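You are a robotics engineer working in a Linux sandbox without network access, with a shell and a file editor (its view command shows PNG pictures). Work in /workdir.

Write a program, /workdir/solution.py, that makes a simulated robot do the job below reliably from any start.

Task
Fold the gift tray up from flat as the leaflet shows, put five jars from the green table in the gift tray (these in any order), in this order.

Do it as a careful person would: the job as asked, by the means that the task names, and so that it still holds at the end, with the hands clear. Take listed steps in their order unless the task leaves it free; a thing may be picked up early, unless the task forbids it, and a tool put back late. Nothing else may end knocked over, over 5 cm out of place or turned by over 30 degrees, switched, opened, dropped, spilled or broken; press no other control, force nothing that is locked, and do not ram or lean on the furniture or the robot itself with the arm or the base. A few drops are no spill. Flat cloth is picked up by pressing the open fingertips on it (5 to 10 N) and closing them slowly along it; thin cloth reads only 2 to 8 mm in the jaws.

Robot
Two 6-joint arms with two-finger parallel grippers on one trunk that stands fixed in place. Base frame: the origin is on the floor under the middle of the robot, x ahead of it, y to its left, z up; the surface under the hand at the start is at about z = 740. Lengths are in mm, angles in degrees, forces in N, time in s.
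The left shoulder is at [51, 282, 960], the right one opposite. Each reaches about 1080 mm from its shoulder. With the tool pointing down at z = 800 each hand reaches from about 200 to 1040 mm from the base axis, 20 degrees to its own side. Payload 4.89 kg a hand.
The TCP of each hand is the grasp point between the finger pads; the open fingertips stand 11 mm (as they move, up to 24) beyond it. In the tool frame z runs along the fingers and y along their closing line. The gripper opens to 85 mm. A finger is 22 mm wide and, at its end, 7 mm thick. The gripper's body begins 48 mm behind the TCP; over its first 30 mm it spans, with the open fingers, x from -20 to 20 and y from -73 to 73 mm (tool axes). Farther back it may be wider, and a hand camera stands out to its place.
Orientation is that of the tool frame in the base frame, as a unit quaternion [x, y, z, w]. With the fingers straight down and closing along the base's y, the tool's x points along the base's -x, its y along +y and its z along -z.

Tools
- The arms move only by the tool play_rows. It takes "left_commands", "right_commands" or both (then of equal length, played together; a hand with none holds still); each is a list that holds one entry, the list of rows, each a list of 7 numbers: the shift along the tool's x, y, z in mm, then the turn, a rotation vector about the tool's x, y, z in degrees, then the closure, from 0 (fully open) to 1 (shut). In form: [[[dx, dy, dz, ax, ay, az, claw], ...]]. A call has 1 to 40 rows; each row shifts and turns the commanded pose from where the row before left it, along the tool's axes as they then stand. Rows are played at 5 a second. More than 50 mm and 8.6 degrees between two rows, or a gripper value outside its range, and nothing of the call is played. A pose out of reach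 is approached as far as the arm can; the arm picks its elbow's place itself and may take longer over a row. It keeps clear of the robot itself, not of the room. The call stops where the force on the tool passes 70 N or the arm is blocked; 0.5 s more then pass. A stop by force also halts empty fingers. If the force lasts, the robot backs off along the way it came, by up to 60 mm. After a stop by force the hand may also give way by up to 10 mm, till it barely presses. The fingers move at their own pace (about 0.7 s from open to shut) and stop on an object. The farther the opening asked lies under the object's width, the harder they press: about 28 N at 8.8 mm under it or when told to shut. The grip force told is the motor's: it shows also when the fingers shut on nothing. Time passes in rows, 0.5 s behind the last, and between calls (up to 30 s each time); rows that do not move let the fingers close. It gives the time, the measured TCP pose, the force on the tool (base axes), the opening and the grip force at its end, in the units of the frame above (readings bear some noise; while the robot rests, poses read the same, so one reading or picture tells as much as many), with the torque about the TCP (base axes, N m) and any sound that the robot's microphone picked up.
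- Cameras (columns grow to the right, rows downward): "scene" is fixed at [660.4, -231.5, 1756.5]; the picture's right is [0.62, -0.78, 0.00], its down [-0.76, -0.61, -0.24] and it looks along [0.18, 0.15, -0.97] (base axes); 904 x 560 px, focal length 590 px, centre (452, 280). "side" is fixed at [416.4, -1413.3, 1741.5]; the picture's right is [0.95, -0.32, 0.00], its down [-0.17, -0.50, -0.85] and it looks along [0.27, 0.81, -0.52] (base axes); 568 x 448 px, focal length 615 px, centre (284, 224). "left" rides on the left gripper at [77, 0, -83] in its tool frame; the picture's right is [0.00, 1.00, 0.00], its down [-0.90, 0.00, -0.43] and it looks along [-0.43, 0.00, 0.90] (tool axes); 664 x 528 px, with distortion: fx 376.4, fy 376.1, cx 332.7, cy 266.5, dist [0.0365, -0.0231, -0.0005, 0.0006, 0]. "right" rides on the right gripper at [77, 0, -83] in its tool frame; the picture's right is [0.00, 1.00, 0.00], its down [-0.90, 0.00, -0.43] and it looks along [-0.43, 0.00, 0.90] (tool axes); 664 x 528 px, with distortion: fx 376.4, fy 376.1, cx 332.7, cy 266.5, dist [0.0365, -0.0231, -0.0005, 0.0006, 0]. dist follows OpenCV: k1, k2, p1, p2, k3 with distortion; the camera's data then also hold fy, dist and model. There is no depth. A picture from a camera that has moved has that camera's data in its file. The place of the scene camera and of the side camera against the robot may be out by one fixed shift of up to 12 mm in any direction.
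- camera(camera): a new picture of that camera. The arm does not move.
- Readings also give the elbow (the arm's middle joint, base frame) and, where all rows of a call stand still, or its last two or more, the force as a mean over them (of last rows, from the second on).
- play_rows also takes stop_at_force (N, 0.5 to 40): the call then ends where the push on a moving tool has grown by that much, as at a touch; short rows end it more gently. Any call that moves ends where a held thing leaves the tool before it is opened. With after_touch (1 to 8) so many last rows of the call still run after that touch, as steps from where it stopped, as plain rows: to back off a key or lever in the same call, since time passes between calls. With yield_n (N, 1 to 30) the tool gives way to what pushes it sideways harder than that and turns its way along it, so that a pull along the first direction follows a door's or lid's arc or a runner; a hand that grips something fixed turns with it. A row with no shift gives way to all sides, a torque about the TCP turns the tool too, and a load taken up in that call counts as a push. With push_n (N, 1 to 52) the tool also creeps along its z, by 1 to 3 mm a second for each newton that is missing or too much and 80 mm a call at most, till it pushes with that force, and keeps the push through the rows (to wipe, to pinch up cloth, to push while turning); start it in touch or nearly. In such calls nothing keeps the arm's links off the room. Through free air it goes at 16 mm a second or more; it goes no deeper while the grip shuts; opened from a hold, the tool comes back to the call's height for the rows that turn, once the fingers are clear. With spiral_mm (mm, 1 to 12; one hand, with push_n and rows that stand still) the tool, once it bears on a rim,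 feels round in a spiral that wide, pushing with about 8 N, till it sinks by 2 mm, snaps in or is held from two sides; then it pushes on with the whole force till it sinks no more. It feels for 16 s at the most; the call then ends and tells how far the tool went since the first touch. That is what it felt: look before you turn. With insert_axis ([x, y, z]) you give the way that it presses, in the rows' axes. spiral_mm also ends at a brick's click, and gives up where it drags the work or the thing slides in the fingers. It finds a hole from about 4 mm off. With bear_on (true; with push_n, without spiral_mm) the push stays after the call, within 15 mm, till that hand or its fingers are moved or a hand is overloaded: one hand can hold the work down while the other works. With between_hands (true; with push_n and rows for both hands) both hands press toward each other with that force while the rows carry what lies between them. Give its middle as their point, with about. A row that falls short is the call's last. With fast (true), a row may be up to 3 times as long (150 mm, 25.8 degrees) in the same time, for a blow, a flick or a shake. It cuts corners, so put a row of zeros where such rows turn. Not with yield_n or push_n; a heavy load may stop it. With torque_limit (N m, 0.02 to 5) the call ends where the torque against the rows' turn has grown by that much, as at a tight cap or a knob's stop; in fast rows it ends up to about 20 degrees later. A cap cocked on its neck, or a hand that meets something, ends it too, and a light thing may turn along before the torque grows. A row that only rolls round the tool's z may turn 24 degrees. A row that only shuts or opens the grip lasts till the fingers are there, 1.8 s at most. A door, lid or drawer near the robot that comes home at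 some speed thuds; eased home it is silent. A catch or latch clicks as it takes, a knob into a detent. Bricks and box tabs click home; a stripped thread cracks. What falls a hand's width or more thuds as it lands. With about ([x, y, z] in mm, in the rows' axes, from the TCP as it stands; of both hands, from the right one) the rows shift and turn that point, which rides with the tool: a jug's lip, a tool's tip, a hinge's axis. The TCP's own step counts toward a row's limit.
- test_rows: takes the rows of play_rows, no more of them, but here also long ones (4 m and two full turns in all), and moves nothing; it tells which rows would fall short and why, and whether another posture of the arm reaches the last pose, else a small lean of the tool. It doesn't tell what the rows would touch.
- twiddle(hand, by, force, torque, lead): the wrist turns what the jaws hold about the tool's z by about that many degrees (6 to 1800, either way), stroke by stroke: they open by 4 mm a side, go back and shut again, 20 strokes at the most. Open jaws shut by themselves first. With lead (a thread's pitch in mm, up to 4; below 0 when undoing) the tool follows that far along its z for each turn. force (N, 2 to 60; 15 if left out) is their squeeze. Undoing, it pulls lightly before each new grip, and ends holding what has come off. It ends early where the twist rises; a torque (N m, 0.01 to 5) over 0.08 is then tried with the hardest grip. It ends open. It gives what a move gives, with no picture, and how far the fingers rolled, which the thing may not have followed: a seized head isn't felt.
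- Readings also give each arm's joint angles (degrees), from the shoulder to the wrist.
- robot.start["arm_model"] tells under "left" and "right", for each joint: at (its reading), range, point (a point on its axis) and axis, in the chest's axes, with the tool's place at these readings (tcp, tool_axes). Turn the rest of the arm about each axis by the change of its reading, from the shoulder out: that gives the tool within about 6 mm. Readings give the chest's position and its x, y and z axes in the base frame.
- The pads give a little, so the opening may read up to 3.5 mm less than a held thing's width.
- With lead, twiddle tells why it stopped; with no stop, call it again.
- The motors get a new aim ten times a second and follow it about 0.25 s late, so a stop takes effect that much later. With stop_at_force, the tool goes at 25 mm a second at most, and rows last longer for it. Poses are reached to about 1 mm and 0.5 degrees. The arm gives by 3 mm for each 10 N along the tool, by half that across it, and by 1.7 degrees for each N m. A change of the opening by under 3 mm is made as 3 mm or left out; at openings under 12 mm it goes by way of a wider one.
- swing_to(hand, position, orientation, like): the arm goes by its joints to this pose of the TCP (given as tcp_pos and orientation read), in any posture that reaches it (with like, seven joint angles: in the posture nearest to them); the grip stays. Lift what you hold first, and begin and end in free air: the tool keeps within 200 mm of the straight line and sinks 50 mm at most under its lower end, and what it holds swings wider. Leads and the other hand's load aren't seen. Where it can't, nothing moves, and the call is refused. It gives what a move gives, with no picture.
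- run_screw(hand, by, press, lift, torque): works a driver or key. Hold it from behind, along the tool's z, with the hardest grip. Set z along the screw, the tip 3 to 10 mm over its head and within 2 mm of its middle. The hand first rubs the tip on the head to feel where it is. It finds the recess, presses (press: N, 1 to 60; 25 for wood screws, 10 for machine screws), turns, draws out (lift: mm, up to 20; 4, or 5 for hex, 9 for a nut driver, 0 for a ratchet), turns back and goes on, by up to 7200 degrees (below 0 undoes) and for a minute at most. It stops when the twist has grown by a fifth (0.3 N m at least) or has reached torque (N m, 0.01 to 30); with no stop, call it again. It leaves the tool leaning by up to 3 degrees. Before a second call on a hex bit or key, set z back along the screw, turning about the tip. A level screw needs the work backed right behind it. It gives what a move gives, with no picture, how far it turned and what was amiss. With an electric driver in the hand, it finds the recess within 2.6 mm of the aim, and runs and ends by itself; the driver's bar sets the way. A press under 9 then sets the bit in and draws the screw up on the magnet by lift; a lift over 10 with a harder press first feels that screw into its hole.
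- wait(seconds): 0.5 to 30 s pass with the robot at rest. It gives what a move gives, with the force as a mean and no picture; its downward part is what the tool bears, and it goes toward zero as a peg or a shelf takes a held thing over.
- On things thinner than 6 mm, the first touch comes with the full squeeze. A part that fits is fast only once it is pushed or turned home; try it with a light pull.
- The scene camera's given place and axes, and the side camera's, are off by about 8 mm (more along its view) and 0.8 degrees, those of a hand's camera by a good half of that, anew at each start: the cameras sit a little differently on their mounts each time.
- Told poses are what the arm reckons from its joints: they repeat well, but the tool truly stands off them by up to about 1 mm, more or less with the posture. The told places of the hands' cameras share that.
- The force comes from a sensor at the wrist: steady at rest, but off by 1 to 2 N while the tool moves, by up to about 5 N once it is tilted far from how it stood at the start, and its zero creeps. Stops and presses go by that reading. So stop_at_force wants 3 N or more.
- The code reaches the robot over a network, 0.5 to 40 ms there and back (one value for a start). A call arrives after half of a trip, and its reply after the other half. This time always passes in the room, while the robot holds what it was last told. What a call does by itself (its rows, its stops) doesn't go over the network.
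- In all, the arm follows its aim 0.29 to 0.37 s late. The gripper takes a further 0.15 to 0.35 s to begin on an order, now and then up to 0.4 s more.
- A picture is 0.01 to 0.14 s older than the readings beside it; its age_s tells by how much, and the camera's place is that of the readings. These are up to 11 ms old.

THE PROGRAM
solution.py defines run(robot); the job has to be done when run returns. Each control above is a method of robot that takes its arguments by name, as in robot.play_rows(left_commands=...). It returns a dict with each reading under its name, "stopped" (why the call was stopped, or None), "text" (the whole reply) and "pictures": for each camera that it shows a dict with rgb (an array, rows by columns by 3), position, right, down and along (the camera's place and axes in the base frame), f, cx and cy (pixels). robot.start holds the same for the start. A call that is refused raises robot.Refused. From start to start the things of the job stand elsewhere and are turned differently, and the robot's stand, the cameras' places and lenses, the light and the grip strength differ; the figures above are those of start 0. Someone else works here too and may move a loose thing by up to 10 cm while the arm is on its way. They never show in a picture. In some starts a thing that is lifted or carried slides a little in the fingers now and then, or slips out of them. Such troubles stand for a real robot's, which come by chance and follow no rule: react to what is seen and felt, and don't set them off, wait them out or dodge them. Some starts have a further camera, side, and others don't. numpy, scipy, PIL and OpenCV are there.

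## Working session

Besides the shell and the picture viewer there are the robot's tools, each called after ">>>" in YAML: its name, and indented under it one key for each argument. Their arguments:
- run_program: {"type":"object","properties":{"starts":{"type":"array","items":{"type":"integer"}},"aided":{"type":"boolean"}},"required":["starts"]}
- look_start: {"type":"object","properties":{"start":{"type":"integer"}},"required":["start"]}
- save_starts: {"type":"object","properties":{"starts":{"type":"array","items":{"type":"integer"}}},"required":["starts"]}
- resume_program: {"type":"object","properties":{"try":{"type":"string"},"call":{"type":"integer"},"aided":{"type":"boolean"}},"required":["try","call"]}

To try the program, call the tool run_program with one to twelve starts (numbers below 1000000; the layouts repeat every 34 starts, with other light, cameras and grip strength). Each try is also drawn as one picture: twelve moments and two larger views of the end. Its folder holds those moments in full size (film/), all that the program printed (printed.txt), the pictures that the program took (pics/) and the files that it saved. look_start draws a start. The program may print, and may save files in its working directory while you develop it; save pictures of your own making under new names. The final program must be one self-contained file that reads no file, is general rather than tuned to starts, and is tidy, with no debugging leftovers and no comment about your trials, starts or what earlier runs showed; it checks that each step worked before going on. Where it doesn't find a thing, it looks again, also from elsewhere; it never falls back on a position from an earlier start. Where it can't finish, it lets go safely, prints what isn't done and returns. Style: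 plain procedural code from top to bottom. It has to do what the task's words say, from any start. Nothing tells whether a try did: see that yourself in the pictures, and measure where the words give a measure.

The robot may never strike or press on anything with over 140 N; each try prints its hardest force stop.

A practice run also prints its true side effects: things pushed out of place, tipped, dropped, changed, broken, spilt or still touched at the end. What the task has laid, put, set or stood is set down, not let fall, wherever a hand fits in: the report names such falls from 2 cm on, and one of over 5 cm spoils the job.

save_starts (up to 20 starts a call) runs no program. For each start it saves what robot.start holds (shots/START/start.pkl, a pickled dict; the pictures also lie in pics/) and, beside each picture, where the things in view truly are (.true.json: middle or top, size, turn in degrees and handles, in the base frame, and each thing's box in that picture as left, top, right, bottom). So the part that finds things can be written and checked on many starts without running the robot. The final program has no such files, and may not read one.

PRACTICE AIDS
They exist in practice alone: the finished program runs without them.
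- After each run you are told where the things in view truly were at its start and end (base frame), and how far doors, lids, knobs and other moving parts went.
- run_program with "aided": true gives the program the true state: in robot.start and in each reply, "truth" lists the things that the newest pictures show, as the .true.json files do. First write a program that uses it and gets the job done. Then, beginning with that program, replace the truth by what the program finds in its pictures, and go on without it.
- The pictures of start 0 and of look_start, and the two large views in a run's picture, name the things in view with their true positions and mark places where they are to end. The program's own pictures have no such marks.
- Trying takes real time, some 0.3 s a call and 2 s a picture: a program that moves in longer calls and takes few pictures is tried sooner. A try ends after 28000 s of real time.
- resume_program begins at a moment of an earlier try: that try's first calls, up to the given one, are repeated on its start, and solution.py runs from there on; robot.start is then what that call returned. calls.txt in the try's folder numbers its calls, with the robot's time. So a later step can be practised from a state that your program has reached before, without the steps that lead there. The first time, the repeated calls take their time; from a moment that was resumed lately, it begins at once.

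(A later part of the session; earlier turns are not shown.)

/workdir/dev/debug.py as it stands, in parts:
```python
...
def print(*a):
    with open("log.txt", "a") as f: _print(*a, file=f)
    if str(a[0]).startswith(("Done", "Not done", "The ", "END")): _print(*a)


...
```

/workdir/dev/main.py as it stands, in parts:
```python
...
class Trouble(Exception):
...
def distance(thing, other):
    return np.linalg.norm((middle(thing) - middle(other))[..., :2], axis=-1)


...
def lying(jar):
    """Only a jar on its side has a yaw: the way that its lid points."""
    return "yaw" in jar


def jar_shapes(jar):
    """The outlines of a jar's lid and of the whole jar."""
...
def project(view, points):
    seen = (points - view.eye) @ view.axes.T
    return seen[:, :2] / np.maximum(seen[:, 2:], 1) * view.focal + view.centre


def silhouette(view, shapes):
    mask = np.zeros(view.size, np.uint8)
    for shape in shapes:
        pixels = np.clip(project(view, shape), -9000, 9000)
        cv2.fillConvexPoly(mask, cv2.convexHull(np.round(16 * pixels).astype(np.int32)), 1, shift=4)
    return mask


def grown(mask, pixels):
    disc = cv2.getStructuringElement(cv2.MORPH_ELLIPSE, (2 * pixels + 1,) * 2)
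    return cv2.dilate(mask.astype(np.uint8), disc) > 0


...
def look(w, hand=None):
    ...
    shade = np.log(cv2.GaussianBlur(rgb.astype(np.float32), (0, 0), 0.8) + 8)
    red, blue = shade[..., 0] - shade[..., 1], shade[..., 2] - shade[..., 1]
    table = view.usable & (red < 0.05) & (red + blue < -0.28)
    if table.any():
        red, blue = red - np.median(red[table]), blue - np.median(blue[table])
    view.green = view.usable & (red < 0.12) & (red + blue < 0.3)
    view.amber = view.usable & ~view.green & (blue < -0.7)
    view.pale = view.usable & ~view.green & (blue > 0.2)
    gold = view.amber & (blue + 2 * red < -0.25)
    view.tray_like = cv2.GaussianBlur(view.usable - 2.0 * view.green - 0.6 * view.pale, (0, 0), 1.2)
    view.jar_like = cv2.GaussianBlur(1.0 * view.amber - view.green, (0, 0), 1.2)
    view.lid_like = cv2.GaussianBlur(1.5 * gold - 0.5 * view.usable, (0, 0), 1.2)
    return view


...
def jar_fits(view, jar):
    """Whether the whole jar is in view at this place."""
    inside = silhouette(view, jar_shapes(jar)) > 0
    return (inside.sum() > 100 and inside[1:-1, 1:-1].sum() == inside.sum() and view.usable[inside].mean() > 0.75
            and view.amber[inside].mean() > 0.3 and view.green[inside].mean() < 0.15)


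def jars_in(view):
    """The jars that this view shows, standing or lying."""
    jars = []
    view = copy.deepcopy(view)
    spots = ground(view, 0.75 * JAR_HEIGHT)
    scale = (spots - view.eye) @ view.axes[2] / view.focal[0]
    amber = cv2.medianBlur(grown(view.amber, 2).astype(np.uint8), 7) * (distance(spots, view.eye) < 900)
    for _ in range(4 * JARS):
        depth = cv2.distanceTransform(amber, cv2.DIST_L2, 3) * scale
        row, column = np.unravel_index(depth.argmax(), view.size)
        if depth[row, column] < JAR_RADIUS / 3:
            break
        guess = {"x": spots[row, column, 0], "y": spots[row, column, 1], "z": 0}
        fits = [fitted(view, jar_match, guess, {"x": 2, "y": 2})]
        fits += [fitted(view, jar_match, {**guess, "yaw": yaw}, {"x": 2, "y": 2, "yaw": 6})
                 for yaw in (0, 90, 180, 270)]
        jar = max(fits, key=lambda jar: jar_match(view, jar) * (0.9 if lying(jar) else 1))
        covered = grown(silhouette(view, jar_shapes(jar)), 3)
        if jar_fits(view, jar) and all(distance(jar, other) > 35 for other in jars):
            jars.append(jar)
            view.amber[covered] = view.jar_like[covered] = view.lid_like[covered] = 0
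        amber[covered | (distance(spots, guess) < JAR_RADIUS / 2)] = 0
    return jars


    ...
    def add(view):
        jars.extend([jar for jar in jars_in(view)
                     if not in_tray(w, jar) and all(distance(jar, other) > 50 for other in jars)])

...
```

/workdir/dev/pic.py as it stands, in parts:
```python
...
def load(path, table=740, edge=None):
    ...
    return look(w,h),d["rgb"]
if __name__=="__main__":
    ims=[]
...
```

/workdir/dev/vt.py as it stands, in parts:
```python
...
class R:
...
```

```bash
cd /workdir && for s in 68 71 73; do echo "== $s"; grep -A34 INJECT runs/033_start$s/log.txt | grep -v "see_tray" | cut -c1-150; done; echo "== 74"; grep -A200 INJECT runs/033_start74/log.txt | grep -v "see_tray\|lower_jar" | cut -c1-150
```

```text
== 68
INJECT 3 [707.8  40.6 105. ]
[319-332 849s] move_jar False [698.4  63.3   0. ] 769,61 770,-64 737,0 699,23/24T91 990,223
[334-341 872s] take_jar 738,0 w=42.9
[343-344 882s] lower_jar 45.1 w=42.9
[334-347 887s] move_jar True [739. 300.   0.] 769,61 770,-64 739,300 699,24/24T91 990,223
[349-352 896s] survey 738,301 986,222
[352-358 913s] take_jar 771,62 w=42.9
[360-361 923s] lower_jar 45.9 w=42.9
[352-364 928s] move_jar True [839. 300.   0.] 838,300 770,-64 739,300 699,24/24T91 990,223
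[366-369 936s] survey 986,223 738,301 836,301
[369-374 950s] take_jar None w=59.9
[369-377 955s] move_jar False [699. 400.   0.] 838,300 770,-64 739,300 699,24/24T91 990,223
[379-383 968s] take_jar None w=59.9
[379-386 972s] move_jar False [699. 400.   0.] 838,300 770,-64 739,300 699,24/24T91 990,223
[388-392 985s] take_jar None w=59.9
[388-395 990s] move_jar False [699. 400.   0.] 838,300 770,-64 739,300 699,24/24T91 990,223
[397-401 1002s] take_jar None w=60.3
[397-404 1007s] move_jar False [699. 400.   0.] 838,300 770,-64 739,300 699,24/24T91 990,223
[406-410 1020s] take_jar None w=60.3
[406-413 1024s] move_jar False [699. 400.   0.] 838,300 770,-64 739,300 699,24/24T91 990,223
[415-419 1037s] take_jar None w=60.3
[415-422 1042s] move_jar False [699. 400.   0.] 838,300 770,-64 739,300 699,24/24T91 990,223
[424-428 1054s] take_jar None w=60.3
[424-431 1059s] move_jar False [699. 400.   0.] 838,300 770,-64 739,300 699,24/24T91 990,223
[433-437 1073s] take_jar None w=60.3
== 71
INJECT 3 [659.1  31.5 105. ]
[339-351 875s] move_jar False [649.4  65.1   0. ] 725,358/21T90 725,65 720,-64 688,2 655,54/24T91
[353-358 892s] take_jar 691,-0 w=42.7
[360-361 904s] lower_jar 46.2 w=42.7
[353-364 908s] move_jar True [671.3 440.    0. ] 725,358/21T90 725,65 720,-64 670,443 655,54/24T91
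[366-369 917s] survey 670,444 723,359L9
[369-375 932s] take_jar 729,66 w=42.7
[377-378 943s] lower_jar 45.0 w=42.7
[369-381 948s] move_jar True [791.3 440.    0. ] 725,358/21T90 788,443 720,-64 670,443 655,54/24T91
[383-386 956s] survey 670,443 786,442 724,359L9
[386-391 969s] take_jar None w=60.5
[386-394 974s] move_jar False [731.3 520.    0. ] 725,358/21T90 788,443 720,-64 670,443 655,54/24T91
[396-400 986s] take_jar None w=60.5
[396-403 991s] move_jar False [731.3 520.    0. ] 725,358/21T90 788,443 720,-64 670,443 655,54/24T91
[405-409 1004s] take_jar None w=60.0
[405-412 1009s] move_jar False [731.3 520.    0. ] 725,358/21T90 788,443 720,-64 670,443 655,54/24T91
[414-418 1022s] take_jar None w=60.0
[414-421 1026s] move_jar False [731.3 520.    0. ] 725,358/21T90 788,443 720,-64 670,443 655,54/24T91
[423-427 1039s] take_jar None w=60.0
[423-430 1044s] move_jar False [731.3 520.    0. ] 725,358/21T90 788,443 720,-64 670,443 655,54/24T91
[432-436 1057s] take_jar None w=60.0
[432-439 1062s] move_jar False [731.3 520.    0. ] 725,358/21T90 788,443 720,-64 670,443 654,54/24T91
[441-445 1074s] take_jar None w=60.0
[441-448 1079s] move_jar False [731.3 520.    0. ] 725,358/21T90 788,443 720,-64 670,443 654,54/24T91
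[450-454 1092s] take_jar None w=60.0
== 73
INJECT 3 [655.4  41.7 105. ]
[325-337 863s] move_jar False [653.4  65.9   0. ] 728,63 727,-64 687,-2 650,75/24T91 961,354
[339-344 879s] take_jar 732,62 w=42.4
[346-347 889s] lower_jar 45.6 w=42.4
[339-350 894s] move_jar True [736.1 300.    0. ] 733,303 727,-64 687,-2 650,75/24T91 961,354
[352-355 902s] survey 956,352 732,303
[355-360 915s] take_jar None w=76.0
[355-363 919s] move_jar False [656.1 380.    0. ] 733,303 727,-64 687,-2 650,75/24T91 961,354
[365-369 931s] take_jar None w=76.0
[365-372 936s] move_jar False [656.1 380.    0. ] 733,303 727,-64 687,-2 650,75/24T91 961,354
[374-378 950s] take_jar None w=76.0
[374-381 955s] move_jar False [656.1 380.    0. ] 733,303 727,-63 687,-1 650,76/24T91 961,354
[383-387 971s] take_jar None w=60.0
[383-390 976s] move_jar False [656.1 380.    0. ] 733,303 724,-62 683,-1 644,75/24T91 961,354
[392-396 991s] take_jar None w=60.0
[392-399 996s] move_jar False [656.1 380.    0. ] 733,303 722,-61 679,-1 637,73/25T91 961,354
[401-405 1009s] take_jar None w=76.0
[401-408 1014s] move_jar False [656.1 380.    0. ] 733,303 722,-61 679,-1 637,73/25T91 961,354
[410-414 1029s] take_jar None w=60.0
[410-417 1034s] move_jar False [656.1 380.    0. ] 733,303 719,-60 674,-2 632,73/24T91 961,354
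[419-423 1051s] take_jar None w=76.0
[419-426 1055s] move_jar False [656.1 380.    0. ] 733,303 717,-57 675,-2 633,75/24T91 961,354
[428-432 1068s] take_jar None w=76.0
[428-435 1072s] move_jar False [656.1 380.    0. ] 733,303 717,-57 675,-2 633,75/24T91 961,354
== 74
INJECT 2 [684.3  -7.3 105. ]
[285-298 768s] move_jar False [686.9   0.    0. ] 723,63 728,-64 684,-39/24T91 989,277 973,-389
[300-304 781s] take_jar None w=59.9
[300-307 785s] move_jar False [ 733.4 -300.     0. ] 723,63 728,-64 684,-39/24T91 989,277 973,-389
[309-313 799s] take_jar None w=59.9
[309-316 804s] move_jar False [ 693.4 -300.     0. ] 723,63 728,-64 684,-39/24T91 989,277 973,-389
[318-322 816s] take_jar None w=59.9
[318-325 821s] move_jar False [ 733.4 -300.     0. ] 723,63 728,-64 684,-39/24T91 989,277 973,-389
[327-331 835s] take_jar None w=60.5
[327-334 839s] move_jar False [ 693.4 -300.     0. ] 723,63 728,-64 684,-39/24T91 989,277 973,-389
[336-340 851s] take_jar None w=60.5
[336-343 856s] move_jar False [ 733.4 -300.     0. ] 723,63 728,-64 684,-39/24T91 989,277 973,-389
[345-349 870s] take_jar None w=60.5
[345-352 874s] move_jar False [ 693.4 -300.     0. ] 723,63 728,-64 684,-39/24T91 989,277 973,-389
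[354-358 887s] take_jar None w=60.5
[354-361 891s] move_jar False [ 733.4 -300.     0. ] 723,63 728,-64 684,-39/24T91 989,277 973,-389
[363-367 905s] take_jar None w=60.5
[363-370 910s] move_jar False [ 673.4 -300.     0. ] 723,63 728,-64 684,-39/24T91 989,277 973,-389
[372-376 922s] take_jar None w=60.5
[372-379 927s] move_jar False [ 733.4 -300.     0. ] 723,63 728,-64 684,-39/24T91 989,277 973,-389
[381-385 940s] take_jar None w=60.5
[381-388 945s] move_jar False [ 673.4 -300.     0. ] 723,63 728,-64 683,-40/24T91 989,277 973,-389
[390-394 957s] take_jar None w=60.5
[390-397 962s] move_jar False [ 733.4 -300.     0. ] 723,63 728,-64 683,-40/24T91 989,277 973,-389
[399-403 976s] take_jar None w=60.5
[399-406 981s] move_jar False [ 693.4 -300.     0. ] 723,63 728,-64 683,-40/24T91 989,277 973,-389
[408-413 996s] take_jar 727,-61 w=43.1
[408-419 1011s] move_jar True [ 733.4 -300.     0. ] 723,63 735,-301 683,-40/24T91 989,277 973,-389
[421-424 1020s] survey 986,280 735,-300 972,-385
[424-430 1035s] take_jar 672,-42 w=41.7
[424-436 1050s] move_jar True [ 653.4 -360.     0. ] 723,63 735,-301 662,-355/21T91 989,277 973,-389
[438-441 1059s] survey 986,280 973,-385 735,-300 664,-353L215
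[441-446 1072s] take_jar 733,-298 w=42.8
[441-452 1087s] move_jar True [725.5 -61.7   0. ] 723,63 727,-62 662,-355/21T91 989,277 973,-389
[454-460 1105s] take_jar 971,-386 w=42.3
[454-466 1122s] move_jar True [687.8   0.4   0. ] 723,63 727,-62 662,-355/21T91 692,0 989,277
[468-475 1142s] take_jar 988,280 w=42.8
[468-481 1159s] move_jar True [649.9  62.7   0. ] 723,63 727,-62 662,-355/21T91 692,0 650,62
[483-489 1177s] take_jar 660,-353L214 w=42.8
[489-497 1198s] stand_up 
[483-500 1203s] move_jar False [654.1 -63.3   0. ] 723,63 727,-62 653,-367 692,0 650,62
[502-505 1212s] survey 655,-366
[505-510 1224s] take_jar 652,-364 w=42.8
[505-516 1240s] move_jar True [653.5 -63.2   0. ] 723,63 727,-62 653,-63 692,0 650,62
Not done: the tray is folded and holds 5 of the 5 jars (the jars could not all be put in).
END bw=90 fw=89 lbe=90 lfe=90 liw=89 low=90 lwt=90 rbe=90 rfe=90 riw=90 row=90 rwt=89
```

```bash
cd /workdir && ls runs/033_start74/pics/30*.png runs/033_start68/pics/3[78]*.png runs/033_start71/pics/39*.png runs/033_start73/pics/36*.png | tr '\n' ' '; for s in 69 70 72 75; do echo "== $s"; grep -A8 INJECT runs/033_start$s/log.txt | grep -v "see_tray\|lower_jar" | cut -c1-150; done
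```

```text
runs/033_start68/pics/371_right.png runs/033_start68/pics/383_right.png runs/033_start68/pics/387_left.png runs/033_start71/pics/390_right.png runs/033_start71/pics/393_left.png runs/033_start73/pics/363_left.png runs/033_start74/pics/300_right.png runs/033_start74/pics/302_right.png runs/033_start74/pics/306_left.png == 69
INJECT 1 [714.6 -42.8 105. ]
[297-310 774s] move_jar False [722.8 -63.6   0. ] 723,63 791,420 689,-36/24T92 893,-359 925,205
[312-316 787s] take_jar None w=60.5
[312-319 792s] move_jar False [ 692.3 -300.     0. ] 723,63 791,420 689,-35/24T92 893,-359 925,205
[321-326 805s] take_jar 689,-34L325 w=43.7
[321-332 821s] move_jar True [ 692.3 -300.     0. ] 723,63 791,420 687,-296/21T92 893,-359 925,205
== 70
INJECT 1 [723.6 -33.3 105. ]
[307-320 818s] move_jar False [720.3 -64.    0. ] 722,62 788,400 710,-27/24T91 909,-381 914,347
[322-327 832s] take_jar 710,-26 w=42.0
[322-333 847s] move_jar True [ 709. -300.    0.] 722,62 788,400 711,-306/21T91 909,-381 914,347
[335-338 855s] survey 911,346 787,399 907,-379 705,-305
[338-343 868s] take_jar 707,-303 w=40.8
== 72
INJECT 1 [730. -39. 105.]
[272-285 727s] move_jar False [721.  -62.6   0. ] 719,63 705,-58/24T92 841,414 960,271 898,-210
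[287-292 741s] take_jar 705,-58 w=44.1
[287-298 756s] move_jar True [ 710.5 -300.     0. ] 719,63 712,-301/21T92 841,414 960,271 898,-210
[300-303 764s] survey 958,272 840,414 896,-212 712,-300L230
[303-309 777s] take_jar 841,413 w=43.2
== 75
INJECT 3 [712.7  42.4 105. ]
[383-396 958s] move_jar False [709.8  61.9   0. ] 784,-64 782,62 832,-301/21T91 746,-2 728,38
[398-405 979s] take_jar 730,38 w=43.2
[398-411 994s] move_jar True [731. 300.   0.] 784,-64 782,62 832,-301/21T91 746,-2 729,300
[413-416 1003s] survey 729,301 832,-302L148
[416-421 1017s] take_jar 729,301 w=43.2
```

```bash
cd /workdir && ls runs/033_start68/pics/ | grep png | awk -F_ '$1>440 && $1<470' | tr '\n' ' '; echo; ls runs/033_start74/pics/ | grep png | awk -F_ '$1>300 && $1<360' | tr '\n' ' '; echo; ls runs/033_start71/pics/ | grep png | awk -F_ '$1>420 && $1<470' | tr '\n' ' '; echo;  ls runs/033_start73/pics/ | grep png | awk -F_ '$1>400 && $1<440' | tr '\n' ' '; for s in 68 71 73 74; do echo; ls runs/033_start$s/pics/*.png | tail -4 | tr '\n' ' '; done
```

```text
441_left.png 449_left.png 451_left.png 458_left.png 460_left.png 467_left.png 469_left.png 
302_right.png 306_left.png 318_left.png 321_left.png 333_left.png 337_right.png 349_right.png 351_right.png 358_right.png 
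421_right.png 425_left.png 436_left.png 438_left.png 439_right.png 442_left.png 450_left.png 452_left.png 459_left.png 461_left.png 468_left.png 
403_left.png 405_left.png 406_right.png 409_left.png 417_left.png 419_left.png 426_left.png 428_left.png 435_left.png 437_left.png 
runs/033_start68/pics/551_left.png runs/033_start68/pics/553_left.png runs/033_start68/pics/560_left.png runs/033_start68/pics/562_left.png 
runs/033_start71/pics/561_left.png runs/033_start71/pics/563_left.png runs/033_start71/pics/571_left.png runs/033_start71/pics/573_left.png 
runs/033_start73/pics/547_left.png runs/033_start73/pics/549_left.png runs/033_start73/pics/556_left.png runs/033_start73/pics/558_left.png 
runs/033_start74/pics/559_right.png runs/033_start74/pics/561_left.png runs/033_start74/pics/562_right.png runs/033_start74/pics/564_right.png 
```

```bash
cd /workdir && python3 dev/pic.py runs/033_start68/pics/{449,451}_left.png runs/033_start71/pics/{450,452}_left.png runs/033_start74/pics/{349,351}_right.png runs/033_start73/pics/{417,419,428}_left.png
```

```text
033_start68/pics/449_left.png [(769, -65), (694, 24, 53)] 1.5s
033_start68/pics/451_left.png [(770, -65), (693, 38)] 1.3s
033_start71/pics/450_left.png [(722, -67), (655, 51, 128)] 0.8s
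033_start71/pics/452_left.png [(720, -66), (657, 51, 130)] 0.9s
033_start74/pics/349_right.png [(733, -62), (726, 70), (683, -37, 33)] 1.6s
033_start74/pics/351_right.png [(729, -58), (680, -33, 36)] 1.3s
033_start73/pics/417_left.png [(726, -63), (685, 0), (645, 80, 302)] 1.9s
033_start73/pics/419_left.png [(687, -1), (647, 79, 304)] 1.4s
033_start73/pics/428_left.png [(726, -62), (653, 74, 123), (689, -3)] 1.3s
```

View /workdir/v/a.png

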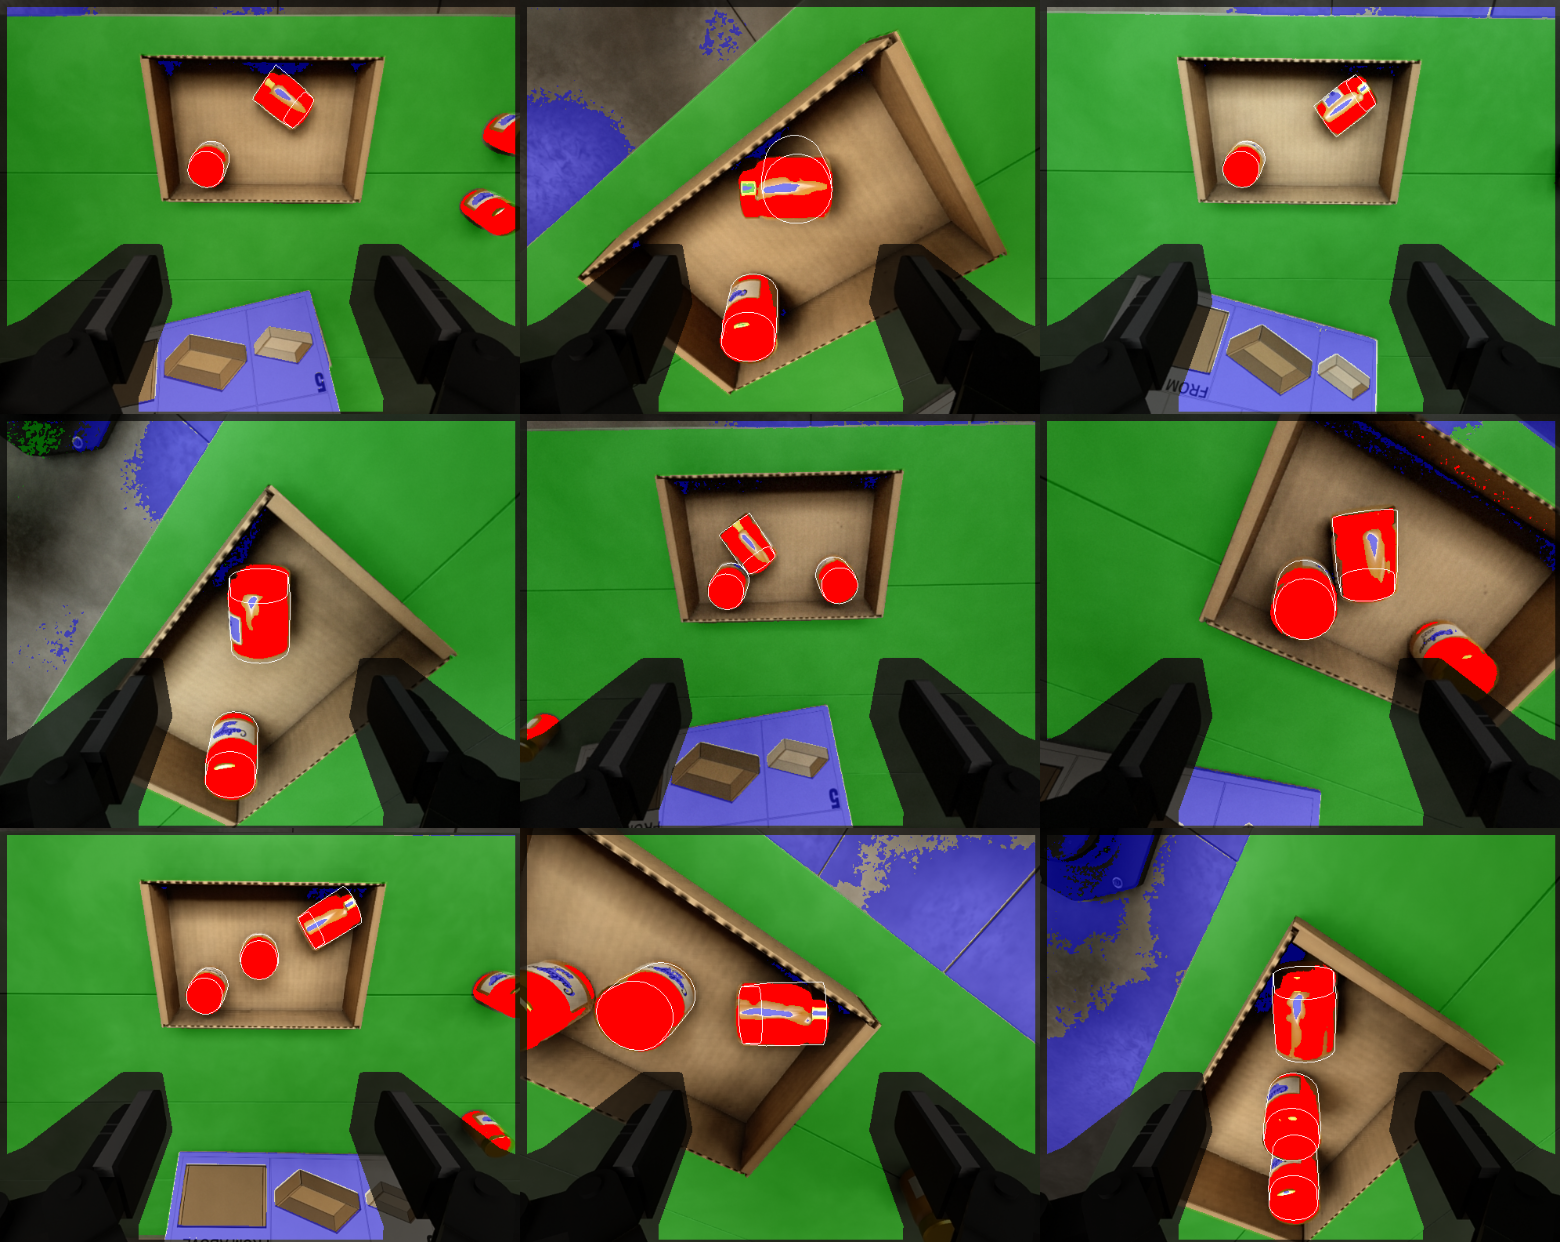

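```bash
cd /workdir && grep -l "T1[5-8][0-9]" runs/*/log.txt; grep -c "stand_up" runs/0{2,3}*/log.txt | grep -v ":0"; cat > dev/t2.py <<'EOF'
import sys; sys.path.insert(0,'dev')
from pic import *
ps="033_start68/pics/449_left 033_start68/pics/451_left 033_start71/pics/452_left 033_start74/pics/349_right 033_start74/pics/351_right 033_start73/pics/417_left 033_start73/pics/419_left 031_start61/pics/486_left".split()
at=[(697,24),(697,24),(655,54),(684,-39),(684,-39),(648,75),(648,75),(730,13)]
r1=[];r2=[];r3=[]
for p,a in zip(ps,at):
    v,rgb=load("runs/"+p+".png")
    c=project(v,np.array([[*a,25.]]))[0]; sc=np.linalg.norm(np.array([*a,25.])-v.eye)/v.focal[0]; h=int(48/sc)
    cut=lambda im: cv2.resize(cv2.getRectSubPix(im,(2*h,2*h),tuple(map(float,c))),(190,190),interpolation=cv2.INTER_CUBIC)
    r1.append(cut(rgb))
    shade = np.log(cv2.GaussianBlur(rgb.astype(np.float32), (0, 0), 0.8) + 8)
    red, blue = shade[..., 0] - shade[..., 1], shade[..., 2] - shade[..., 1]
    table = v.usable & (red < 0.05) & (red + blue < -0.28)
    red, blue = red - np.median(red[table]), blue - np.median(blue[table])
    r2.append(cut(cv2.applyColorMap(np.uint8(np.clip((red-0.3)*300,0,255)),cv2.COLORMAP_JET)[...,::-1].copy()))
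    r3.append(cut(np.uint8(np.dstack([(v.lid_like+.5)*170,(v.jar_like>0.5)*80,0*red]))))
cv2.imwrite("v/a.png",np.vstack([np.hstack(r) for r in (r1,r2,r3)])[...,::-1])
EOF
python3 dev/t2.py
```

```text
runs/022_start8/log.txt:1
runs/023_start25/log.txt:2
runs/031_start56/log.txt:1
runs/031_start57/log.txt:1
runs/031_start60/log.txt:1
runs/031_start67/log.txt:2
runs/033_start69/log.txt:1
runs/033_start70/log.txt:1
runs/033_start72/log.txt:1
runs/033_start74/log.txt:1
runs/033_start75/log.txt:1
```

View /workdir/v/a.png

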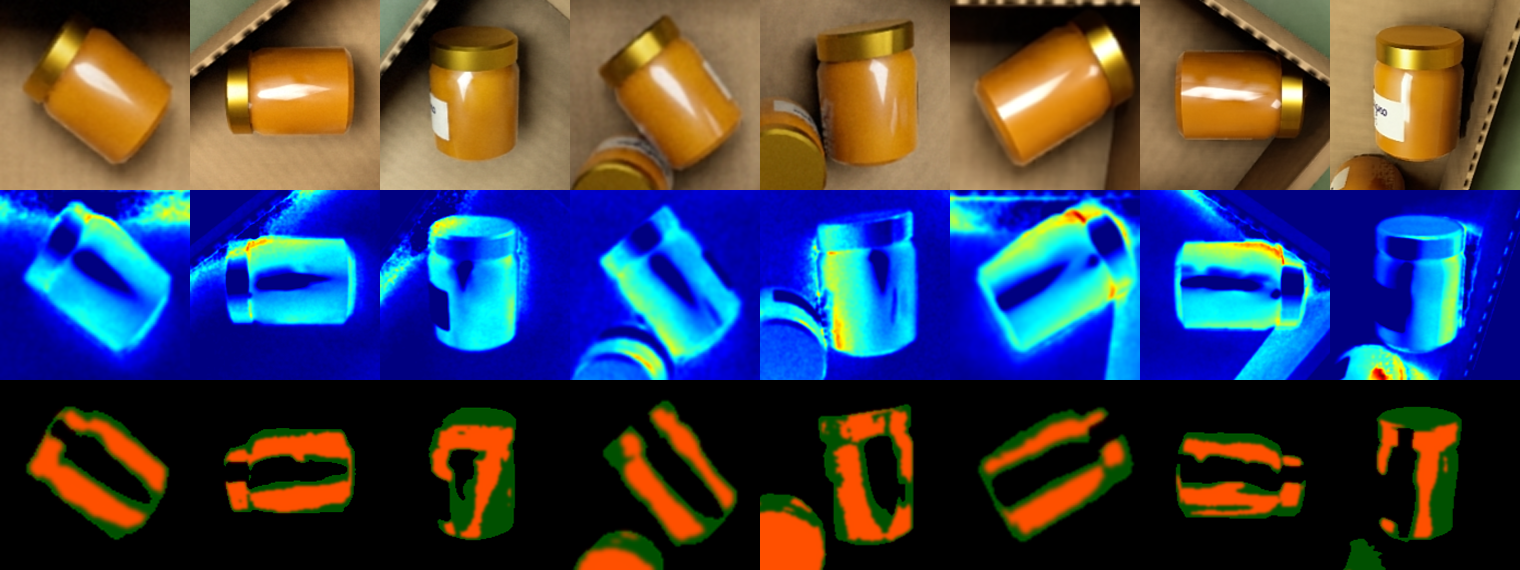

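```bash
cd /workdir && cat > dev/t3.py <<'EOF'
import sys,glob,pickle; sys.path.insert(0,'dev')
from pic import *
from multiprocessing import Pool
def chan(v,rgb,p):
    d=json.load(open(p[:-4]+".json"))
    lens = np.column_stack([np.diag([*v.focal, 1])[:, :2], [*v.centre, 1]])
    rgb = cv2.undistort(rgb, lens, np.array(d.get("dist", np.zeros(5)), float))
    shade = np.log(cv2.GaussianBlur(rgb.astype(np.float32), (0, 0), 0.8) + 8)
    red, blue = shade[..., 0] - shade[..., 1], shade[..., 2] - shade[..., 1]
    table = v.usable & (red < 0.05) & (red + blue < -0.28)
    m=np.median(red[table]),np.median(blue[table])
    return red-m[0],blue-m[1],m
def job(p):
    v,rgb=load(p); red,blue,m=chan(v,rgb,p); out=[]
    for j in jars_in(v):
        if lying(j): continue
        lid,whole=jar_shapes(j); L=silhouette(v,[lid])>0; B=(silhouette(v,[whole])>0)&~grown(L,2)&v.amber; L=~grown(~L,2)&v.amber
        if L.sum()>30 and B.sum()>30: out.append((p,m,np.column_stack([red[L],blue[L]])[::3],np.column_stack([red[B],blue[B]])[::3]))
    return out
if __name__=="__main__":
    ps=[]
    for d in sorted(glob.glob("runs/032_start*")+glob.glob("runs/030_start*")):
        f=sorted(x for x in glob.glob(d+"/pics/*.png") if "side" not in x); ps+=[f[-1],f[-2],f[-4],f[-6]]
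    with Pool(2) as P: R=sum(P.map(job,ps),[])
    pickle.dump(R,open("v/hue.pkl","wb"))
    print(len(R),np.percentile([r[1] for r in R],[0,50,100],axis=0).round(2).tolist())
    im=np.zeros((700,700,3),np.float32)
    for r in R:
        for c,a in ((1,r[2]),(0,r[3])):
            x=np.clip(((a[:,0]-0.1)*500).astype(int),0,699); y=np.clip((-(a[:,1]+0.5)*350).astype(int),0,699); np.add.at(im,(y,x,c),1/len(a))
    im=np.uint8(np.clip(np.log1p(cv2.GaussianBlur(im,(0,0),1.5)*1500)*70,0,255))
    for b in np.arange(-2.5,-0.4,0.5): cv2.putText(im,"b%.1f"%b,(0,int(-(b+0.5)*350)+10),0,0.4,(255,255,255))
    for r in np.arange(0.2,1.5,0.2): cv2.putText(im,"|%.1f"%r,(int((r-0.1)*500),690),0,0.4,(255,255,255))
    pts=[(int(((-0.25-b)/2-0.1)*500),int(-(b+0.5)*350)) for b in (-0.7,-2.5)]; cv2.line(im,*pts,(90,90,255))
    cv2.imwrite("v/a.png",im[...,::-1])
EOF
OMP_NUM_THREADS=1 python3 dev/t3.py
```

```text
182 [[-0.21, -0.42], [-0.14, -0.33], [-0.07, -0.23]]
```

View /workdir/v/a.png

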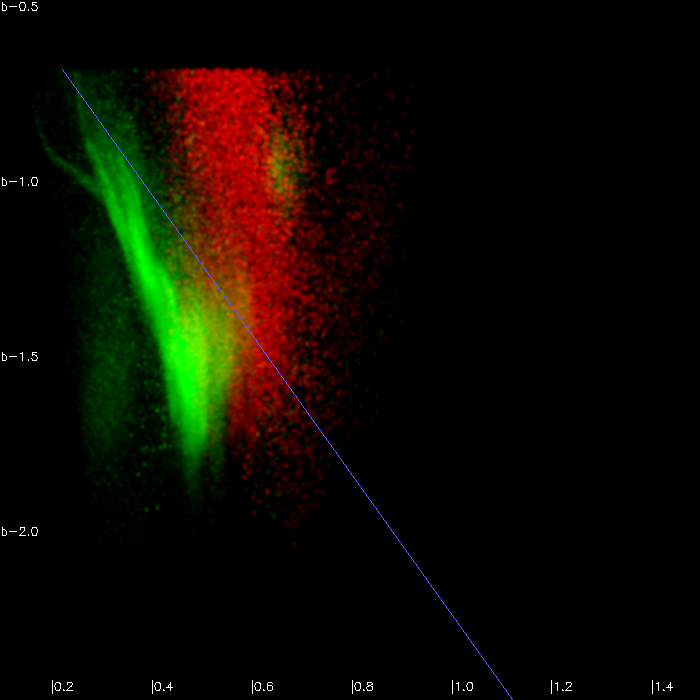

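```bash
cd /workdir && cat > dev/t4.py <<'EOF'
# labelled lying-jar pictures: (run, first pic no, last pic no, x, y, yaw of lid)
import sys,glob,re; sys.path.insert(0,'dev')
import pic, main
from pic import *
from multiprocessing import Pool
S=[("033_start68",440,470,699,24,233),("033_start71",440,470,655,54,128),("033_start71",380,440,725,358,9),("033_start74",340,400,684,-39,213),
   ("033_start74",490,540,662,-355,214),("033_start73",385,430,650,75,122),("031_start61",425,450,730,13,104),("031_start57",400,420,689,71,275),
   ("031_start66",600,665,673,70,270),("033_start72",345,420,712,-301,230),("033_start75",450,520,832,-301,148),("033_start69",345,365,689,-36,325)]
def job(a):
    p,x,y,yaw=a
    v,rgb=load(p); t={"x":x,"y":y,"z":0,"yaw":yaw}
    if not jar_fits(v,t): return None
    j=min(jars_in(v),key=lambda j:distance(j,t),default=None)
    if j is None or distance(j,t)>35: return p,"MISS"
    if not lying(j): return p,"STAND"
    e=(j["yaw"]-yaw+180)%360-180
    return p,"FLIP" if abs(e)>140 else "ok" if abs(e)<20 else "SKEW%d"%e
if __name__=="__main__":
    A=[(p,x,y,yaw) for r,a,b,x,y,yaw in S for p in sorted(glob.glob(f"runs/{r}/pics/*.png")) if a<=int(p.split("/")[-1][:3])<=b and "scene" not in p]
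    with Pool(2) as P: R=[r for r in P.map(job,A) if r]
    print(len(R),"ok",sum(r[1]=="ok" for r in R)); print(" ".join(f"{r[0][14:16]}/{r[0].split('/')[-1][:5]}:{r[1]}" for r in R if r[1]!="ok"))
EOF
export OMP_NUM_THREADS=1; time python3 dev/t4.py; sed -i 's/gold = view.amber & (blue + 2 \* red < -0.25)/gold = view.amber \& (red + 0.2 * blue < 0.22)/' dev/main.py; grep -n "gold =" dev/main.py; python3 dev/t4.py; python3 dev/t2.py
```

```text
64 ok 33
68/441_l:STAND 68/449_l:FLIP 68/451_l:STAND 68/458_l:FLIP 68/460_l:STAND 68/469_l:STAND 74/349_r:FLIP 74/351_r:FLIP 74/360_r:STAND 74/370_r:FLIP 74/377_r:FLIP 74/379_r:STAND 74/388_r:FLIP 74/396_r:FLIP 74/398_r:STAND 73/389_l:FLIP 73/391_l:MISS 73/403_l:FLIP 73/405_l:MISS 73/409_l:FLIP 73/417_l:FLIP 73/419_l:FLIP 73/426_l:FLIP 57/419_l:MISS 66/601_l:MISS 66/610_r:FLIP 66/632_l:SKEW77 66/641_r:FLIP 66/662_l:MISS 69/361_r:FLIP 69/363_r:STAND
339:    gold = view.amber & (red + 0.2 * blue < 0.22)
64 ok 51
68/441_l:FLIP 68/451_l:FLIP 68/460_l:FLIP 68/469_l:FLIP 73/391_l:MISS 57/417_r:MISS 57/419_l:MISS 66/601_l:SKEW79 66/610_r:SKEW32 66/632_l:SKEW79 66/662_l:SKEW79 69/361_r:FLIP 69/363_r:FLIP
real	0m48.504s
user	1m32.447s
sys	0m1.477s
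```

View /workdir/v/a.png

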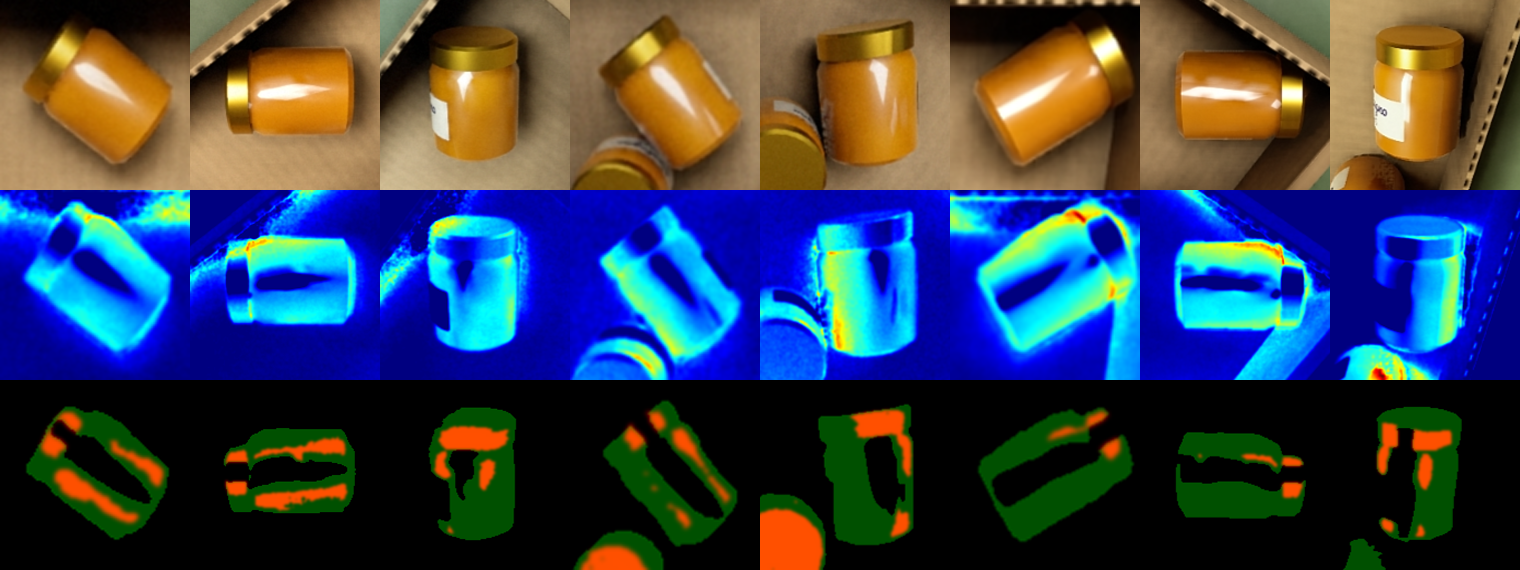

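```bash
cd /workdir && python3 - <<'EOF'
s=open('dev/main.py').read()
def rep(a,b):
    global s
    assert s.count(a)==1,(a,s.count(a))
    s=s.replace(a,b)
rep('''    gold = view.amber & (red + 0.2 * blue < 0.22)
''','''    view.yellowness = 0.22 - red - 0.2 * blue
    gold = view.amber & (view.yellowness > 0)
''')
rep('''def jars_in(view):''','''def lid_forward(view, jar):
    """A lying jar, turned end for end if its other end is the yellower one."""
    return max(jar, {**jar, "yaw": jar["yaw"] + 180},
               key=lambda jar: cv2.mean(view.yellowness, silhouette(view, jar_shapes(jar)[:1]) * view.amber)[0])


def jars_in(view):''')
rep('''            jars.append(jar)
''','''            jars.append(lid_forward(view, jar) if lying(jar) else jar)
''')
open('dev/main.py','w').write(s)
EOF
export OMP_NUM_THREADS=1; python3 dev/t4.py; python3 dev/pic.py runs/033_start69/pics/36{1,3}_right.png runs/031_start66/pics/{601_left,610_right}.png runs/031_start57/pics/417_right.png runs/033_start73/pics/391_left.png
```

```text
64 ok 51
68/441_l:FLIP 68/451_l:FLIP 68/460_l:FLIP 68/469_l:FLIP 73/391_l:MISS 57/417_r:MISS 57/419_l:MISS 66/601_l:SKEW-100 66/610_r:FLIP 66/632_l:SKEW-100 66/662_l:SKEW-100 69/361_r:FLIP 69/363_r:FLIP
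033_start69/pics/361_right.png [(722, 59), (688, -41, 146)] 1.0s
033_start69/pics/363_right.png [(722, 61), (687, -39, 146)] 0.8s
031_start66/pics/601_left.png [(702, 53, 529), (687, 18, 116)] 1.3s
031_start66/pics/610_right.png [(730, 68), (696, 6), (732, -63), (684, 50, 483)] 1.7s
031_start57/pics/417_right.png [(726, 65, 2), (733, -64), (697, -1)] 1.7s
033_start73/pics/391_left.png [(687, -2), (730, 64)] 1.7s
```

View /workdir/v/a.png

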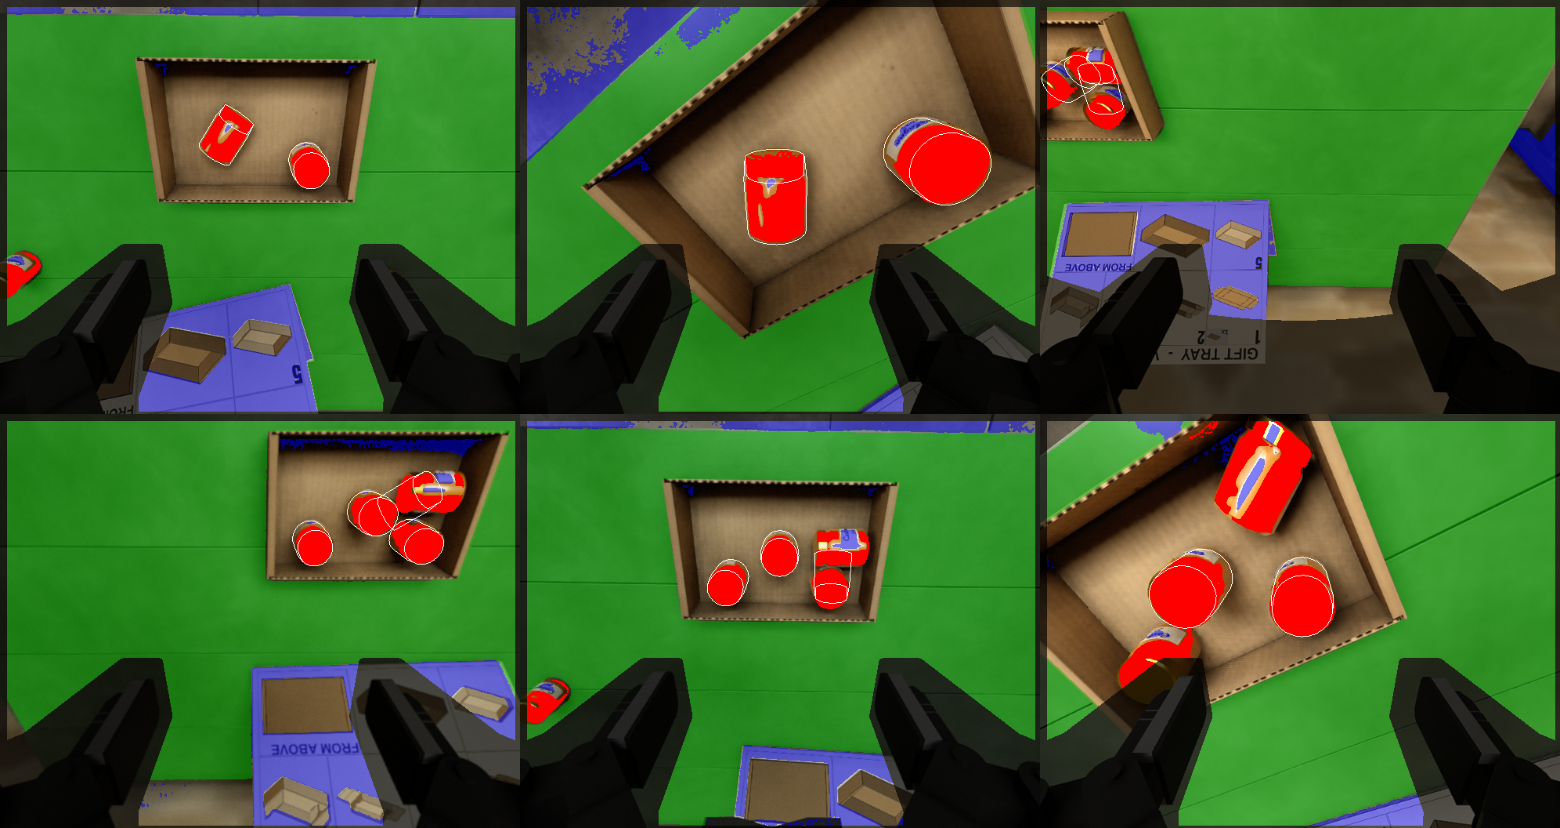

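```bash
cd /workdir && sed -i 's/689,-36,325/688,-38,146/' dev/t4.py && cat > dev/t5.py <<'EOF'
# regression of jars_in on pictures that the good runs used: usage t5.py module tag
import sys,glob,pickle,importlib; sys.path.insert(0,'dev')
sys.modules["main"]=importlib.import_module(sys.argv[1])
from pic import *
from multiprocessing import Pool
def job(p):
    v,rgb=load(p); return p,jars_in(v)
if __name__=="__main__":
    ps=[]
    for d in sorted(glob.glob("runs/032_start*")):
        f=sorted(x for x in glob.glob(d+"/pics/*.png") if "side" not in x); ps+=f[3:9]+f[-14:]
    with Pool(2) as P: R=dict(P.map(job,ps))
    pickle.dump(R,open(f"v/reg_{sys.argv[2]}.pkl","wb"))
    print(len(R),"pics",sum(map(len,R.values())),"jars",sum(lying(j) for J in R.values() for j in J),"lying")
    if sys.argv[2]!="old":
        O=pickle.load(open("v/reg_old.pkl","rb")); D=[]
        for p in R:
            new=[j for j in R[p] if not any(distance(j,o)<12 and lying(j)==lying(o) for o in O[p])]
            gone=[j for j in O[p] if not any(distance(j,o)<12 and lying(j)==lying(o) for o in R[p])]
            D+=[d for j in R[p] for o in O[p] if (d:=distance(j,o))<12]
            f=lambda J:[tuple(round(float(x)) for k,x in j.items() if k!='z') for j in J]
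            if new or gone: print(p[14:17]+p[22:],"new",f(new),"gone",f(gone))
        print(np.percentile(D,[50,90,99,100]))
EOF
export OMP_NUM_THREADS=1; time python3 dev/t5.py main_032 old; python3 dev/t5.py main new
```

```text
240 pics 462 jars 7 lying
240 pics 459 jars 3 lying
111/378_left.png new [] gone [(671, 22, 129)]
112/372_right.png new [] gone [(732, -26, 254)]
113/312_right.png new [(842, 270)] gone [(850, 280, 231)]
113/346_right.png new [(842, 270)] gone [(850, 280, 230)]
118/014_left.png new [(766, 287, 142)] gone [(752, 297)]
121/421_left.png new [] gone [(666, 25, 128)]
[0.4 1.2 2.5 5. ]
real	1m46.166s
user	3m17.186s
sys	0m3.443s
```

```bash
cd /workdir && cat > dev/t6.py <<'EOF'
import sys,glob; sys.path.insert(0,'dev')
from t4 import *
def job(a):
    p,x,y,yaw=a
    v,rgb=load(p); t={"x":x,"y":y,"z":0,"yaw":yaw}
    if not jar_fits(v,t): return None
    j=min(jars_in(v),key=lambda j:distance(j,t),default=None)
    if j is None or distance(j,t)>35 or not lying(j): return None
    e=(j["yaw"]-yaw+180)%360-180
    if abs(e)>140: j["yaw"]+=180
    elif abs(e)>20: return None
    V=[]
    for k in (0,180):
        m=silhouette(v,jar_shapes({**j,"yaw":j["yaw"]+k})[:1])>0
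        a=v.yellowness[m&v.amber]; b=v.yellowness[m&~v.green&~v.pale]
        V.append([a.mean(),np.percentile(a,75),np.percentile(a,90),np.percentile(a,97),b.mean(),np.percentile(b,90)])
    return p[14:16],np.subtract(*V)
if __name__=="__main__":
    A=[(p,x,y,yaw) for r,a,b,x,y,yaw in S for p in sorted(glob.glob(f"runs/{r}/pics/*.png")) if a<=int(p.split("/")[-1][:3])<=b and "scene" not in p]
    with Pool(2) as P: R=[r for r in P.map(job,A) if r]
    np.set_printoptions(precision=3)
    for k in sorted({r[0] for r in R}): print(k,sum(r[0]==k for r in R),np.min([r[1] for r in R if r[0]==k],axis=0),np.median([r[1] for r in R if r[0]==k],axis=0))
EOF
export OMP_NUM_THREADS=1; python3 dev/t6.py
```

```text
61 6 [0.069 0.088 0.111 0.069 0.078 0.132] [0.096 0.11  0.118 0.099 0.114 0.135]
66 6 [ 0.021 -0.009 -0.001 -0.022 -0.001  0.005] [0.041 0.087 0.11  0.133 0.089 0.12 ]
68 7 [-0.012  0.033  0.056  0.049 -0.052  0.06 ] [-0.002  0.04   0.063  0.06  -0.039  0.062]
69 2 [0.054 0.09  0.094 0.08  0.042 0.092] [0.062 0.098 0.111 0.1   0.05  0.11 ]
71 10 [0.06  0.089 0.072 0.084 0.038 0.09 ] [0.07  0.143 0.14  0.113 0.057 0.133]
72 2 [0.14  0.196 0.185 0.173 0.151 0.171] [0.176 0.246 0.204 0.177 0.183 0.191]
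73 8 [ 0.004  0.029  0.063  0.064 -0.015  0.06 ] [ 0.015  0.065  0.112  0.13  -0.008  0.133]
74 13 [0.024 0.036 0.048 0.039 0.052 0.067] [0.062 0.086 0.072 0.059 0.077 0.089]
75 4 [0.178 0.207 0.169 0.154 0.167 0.168] [0.203 0.244 0.237 0.231 0.204 0.245]
```

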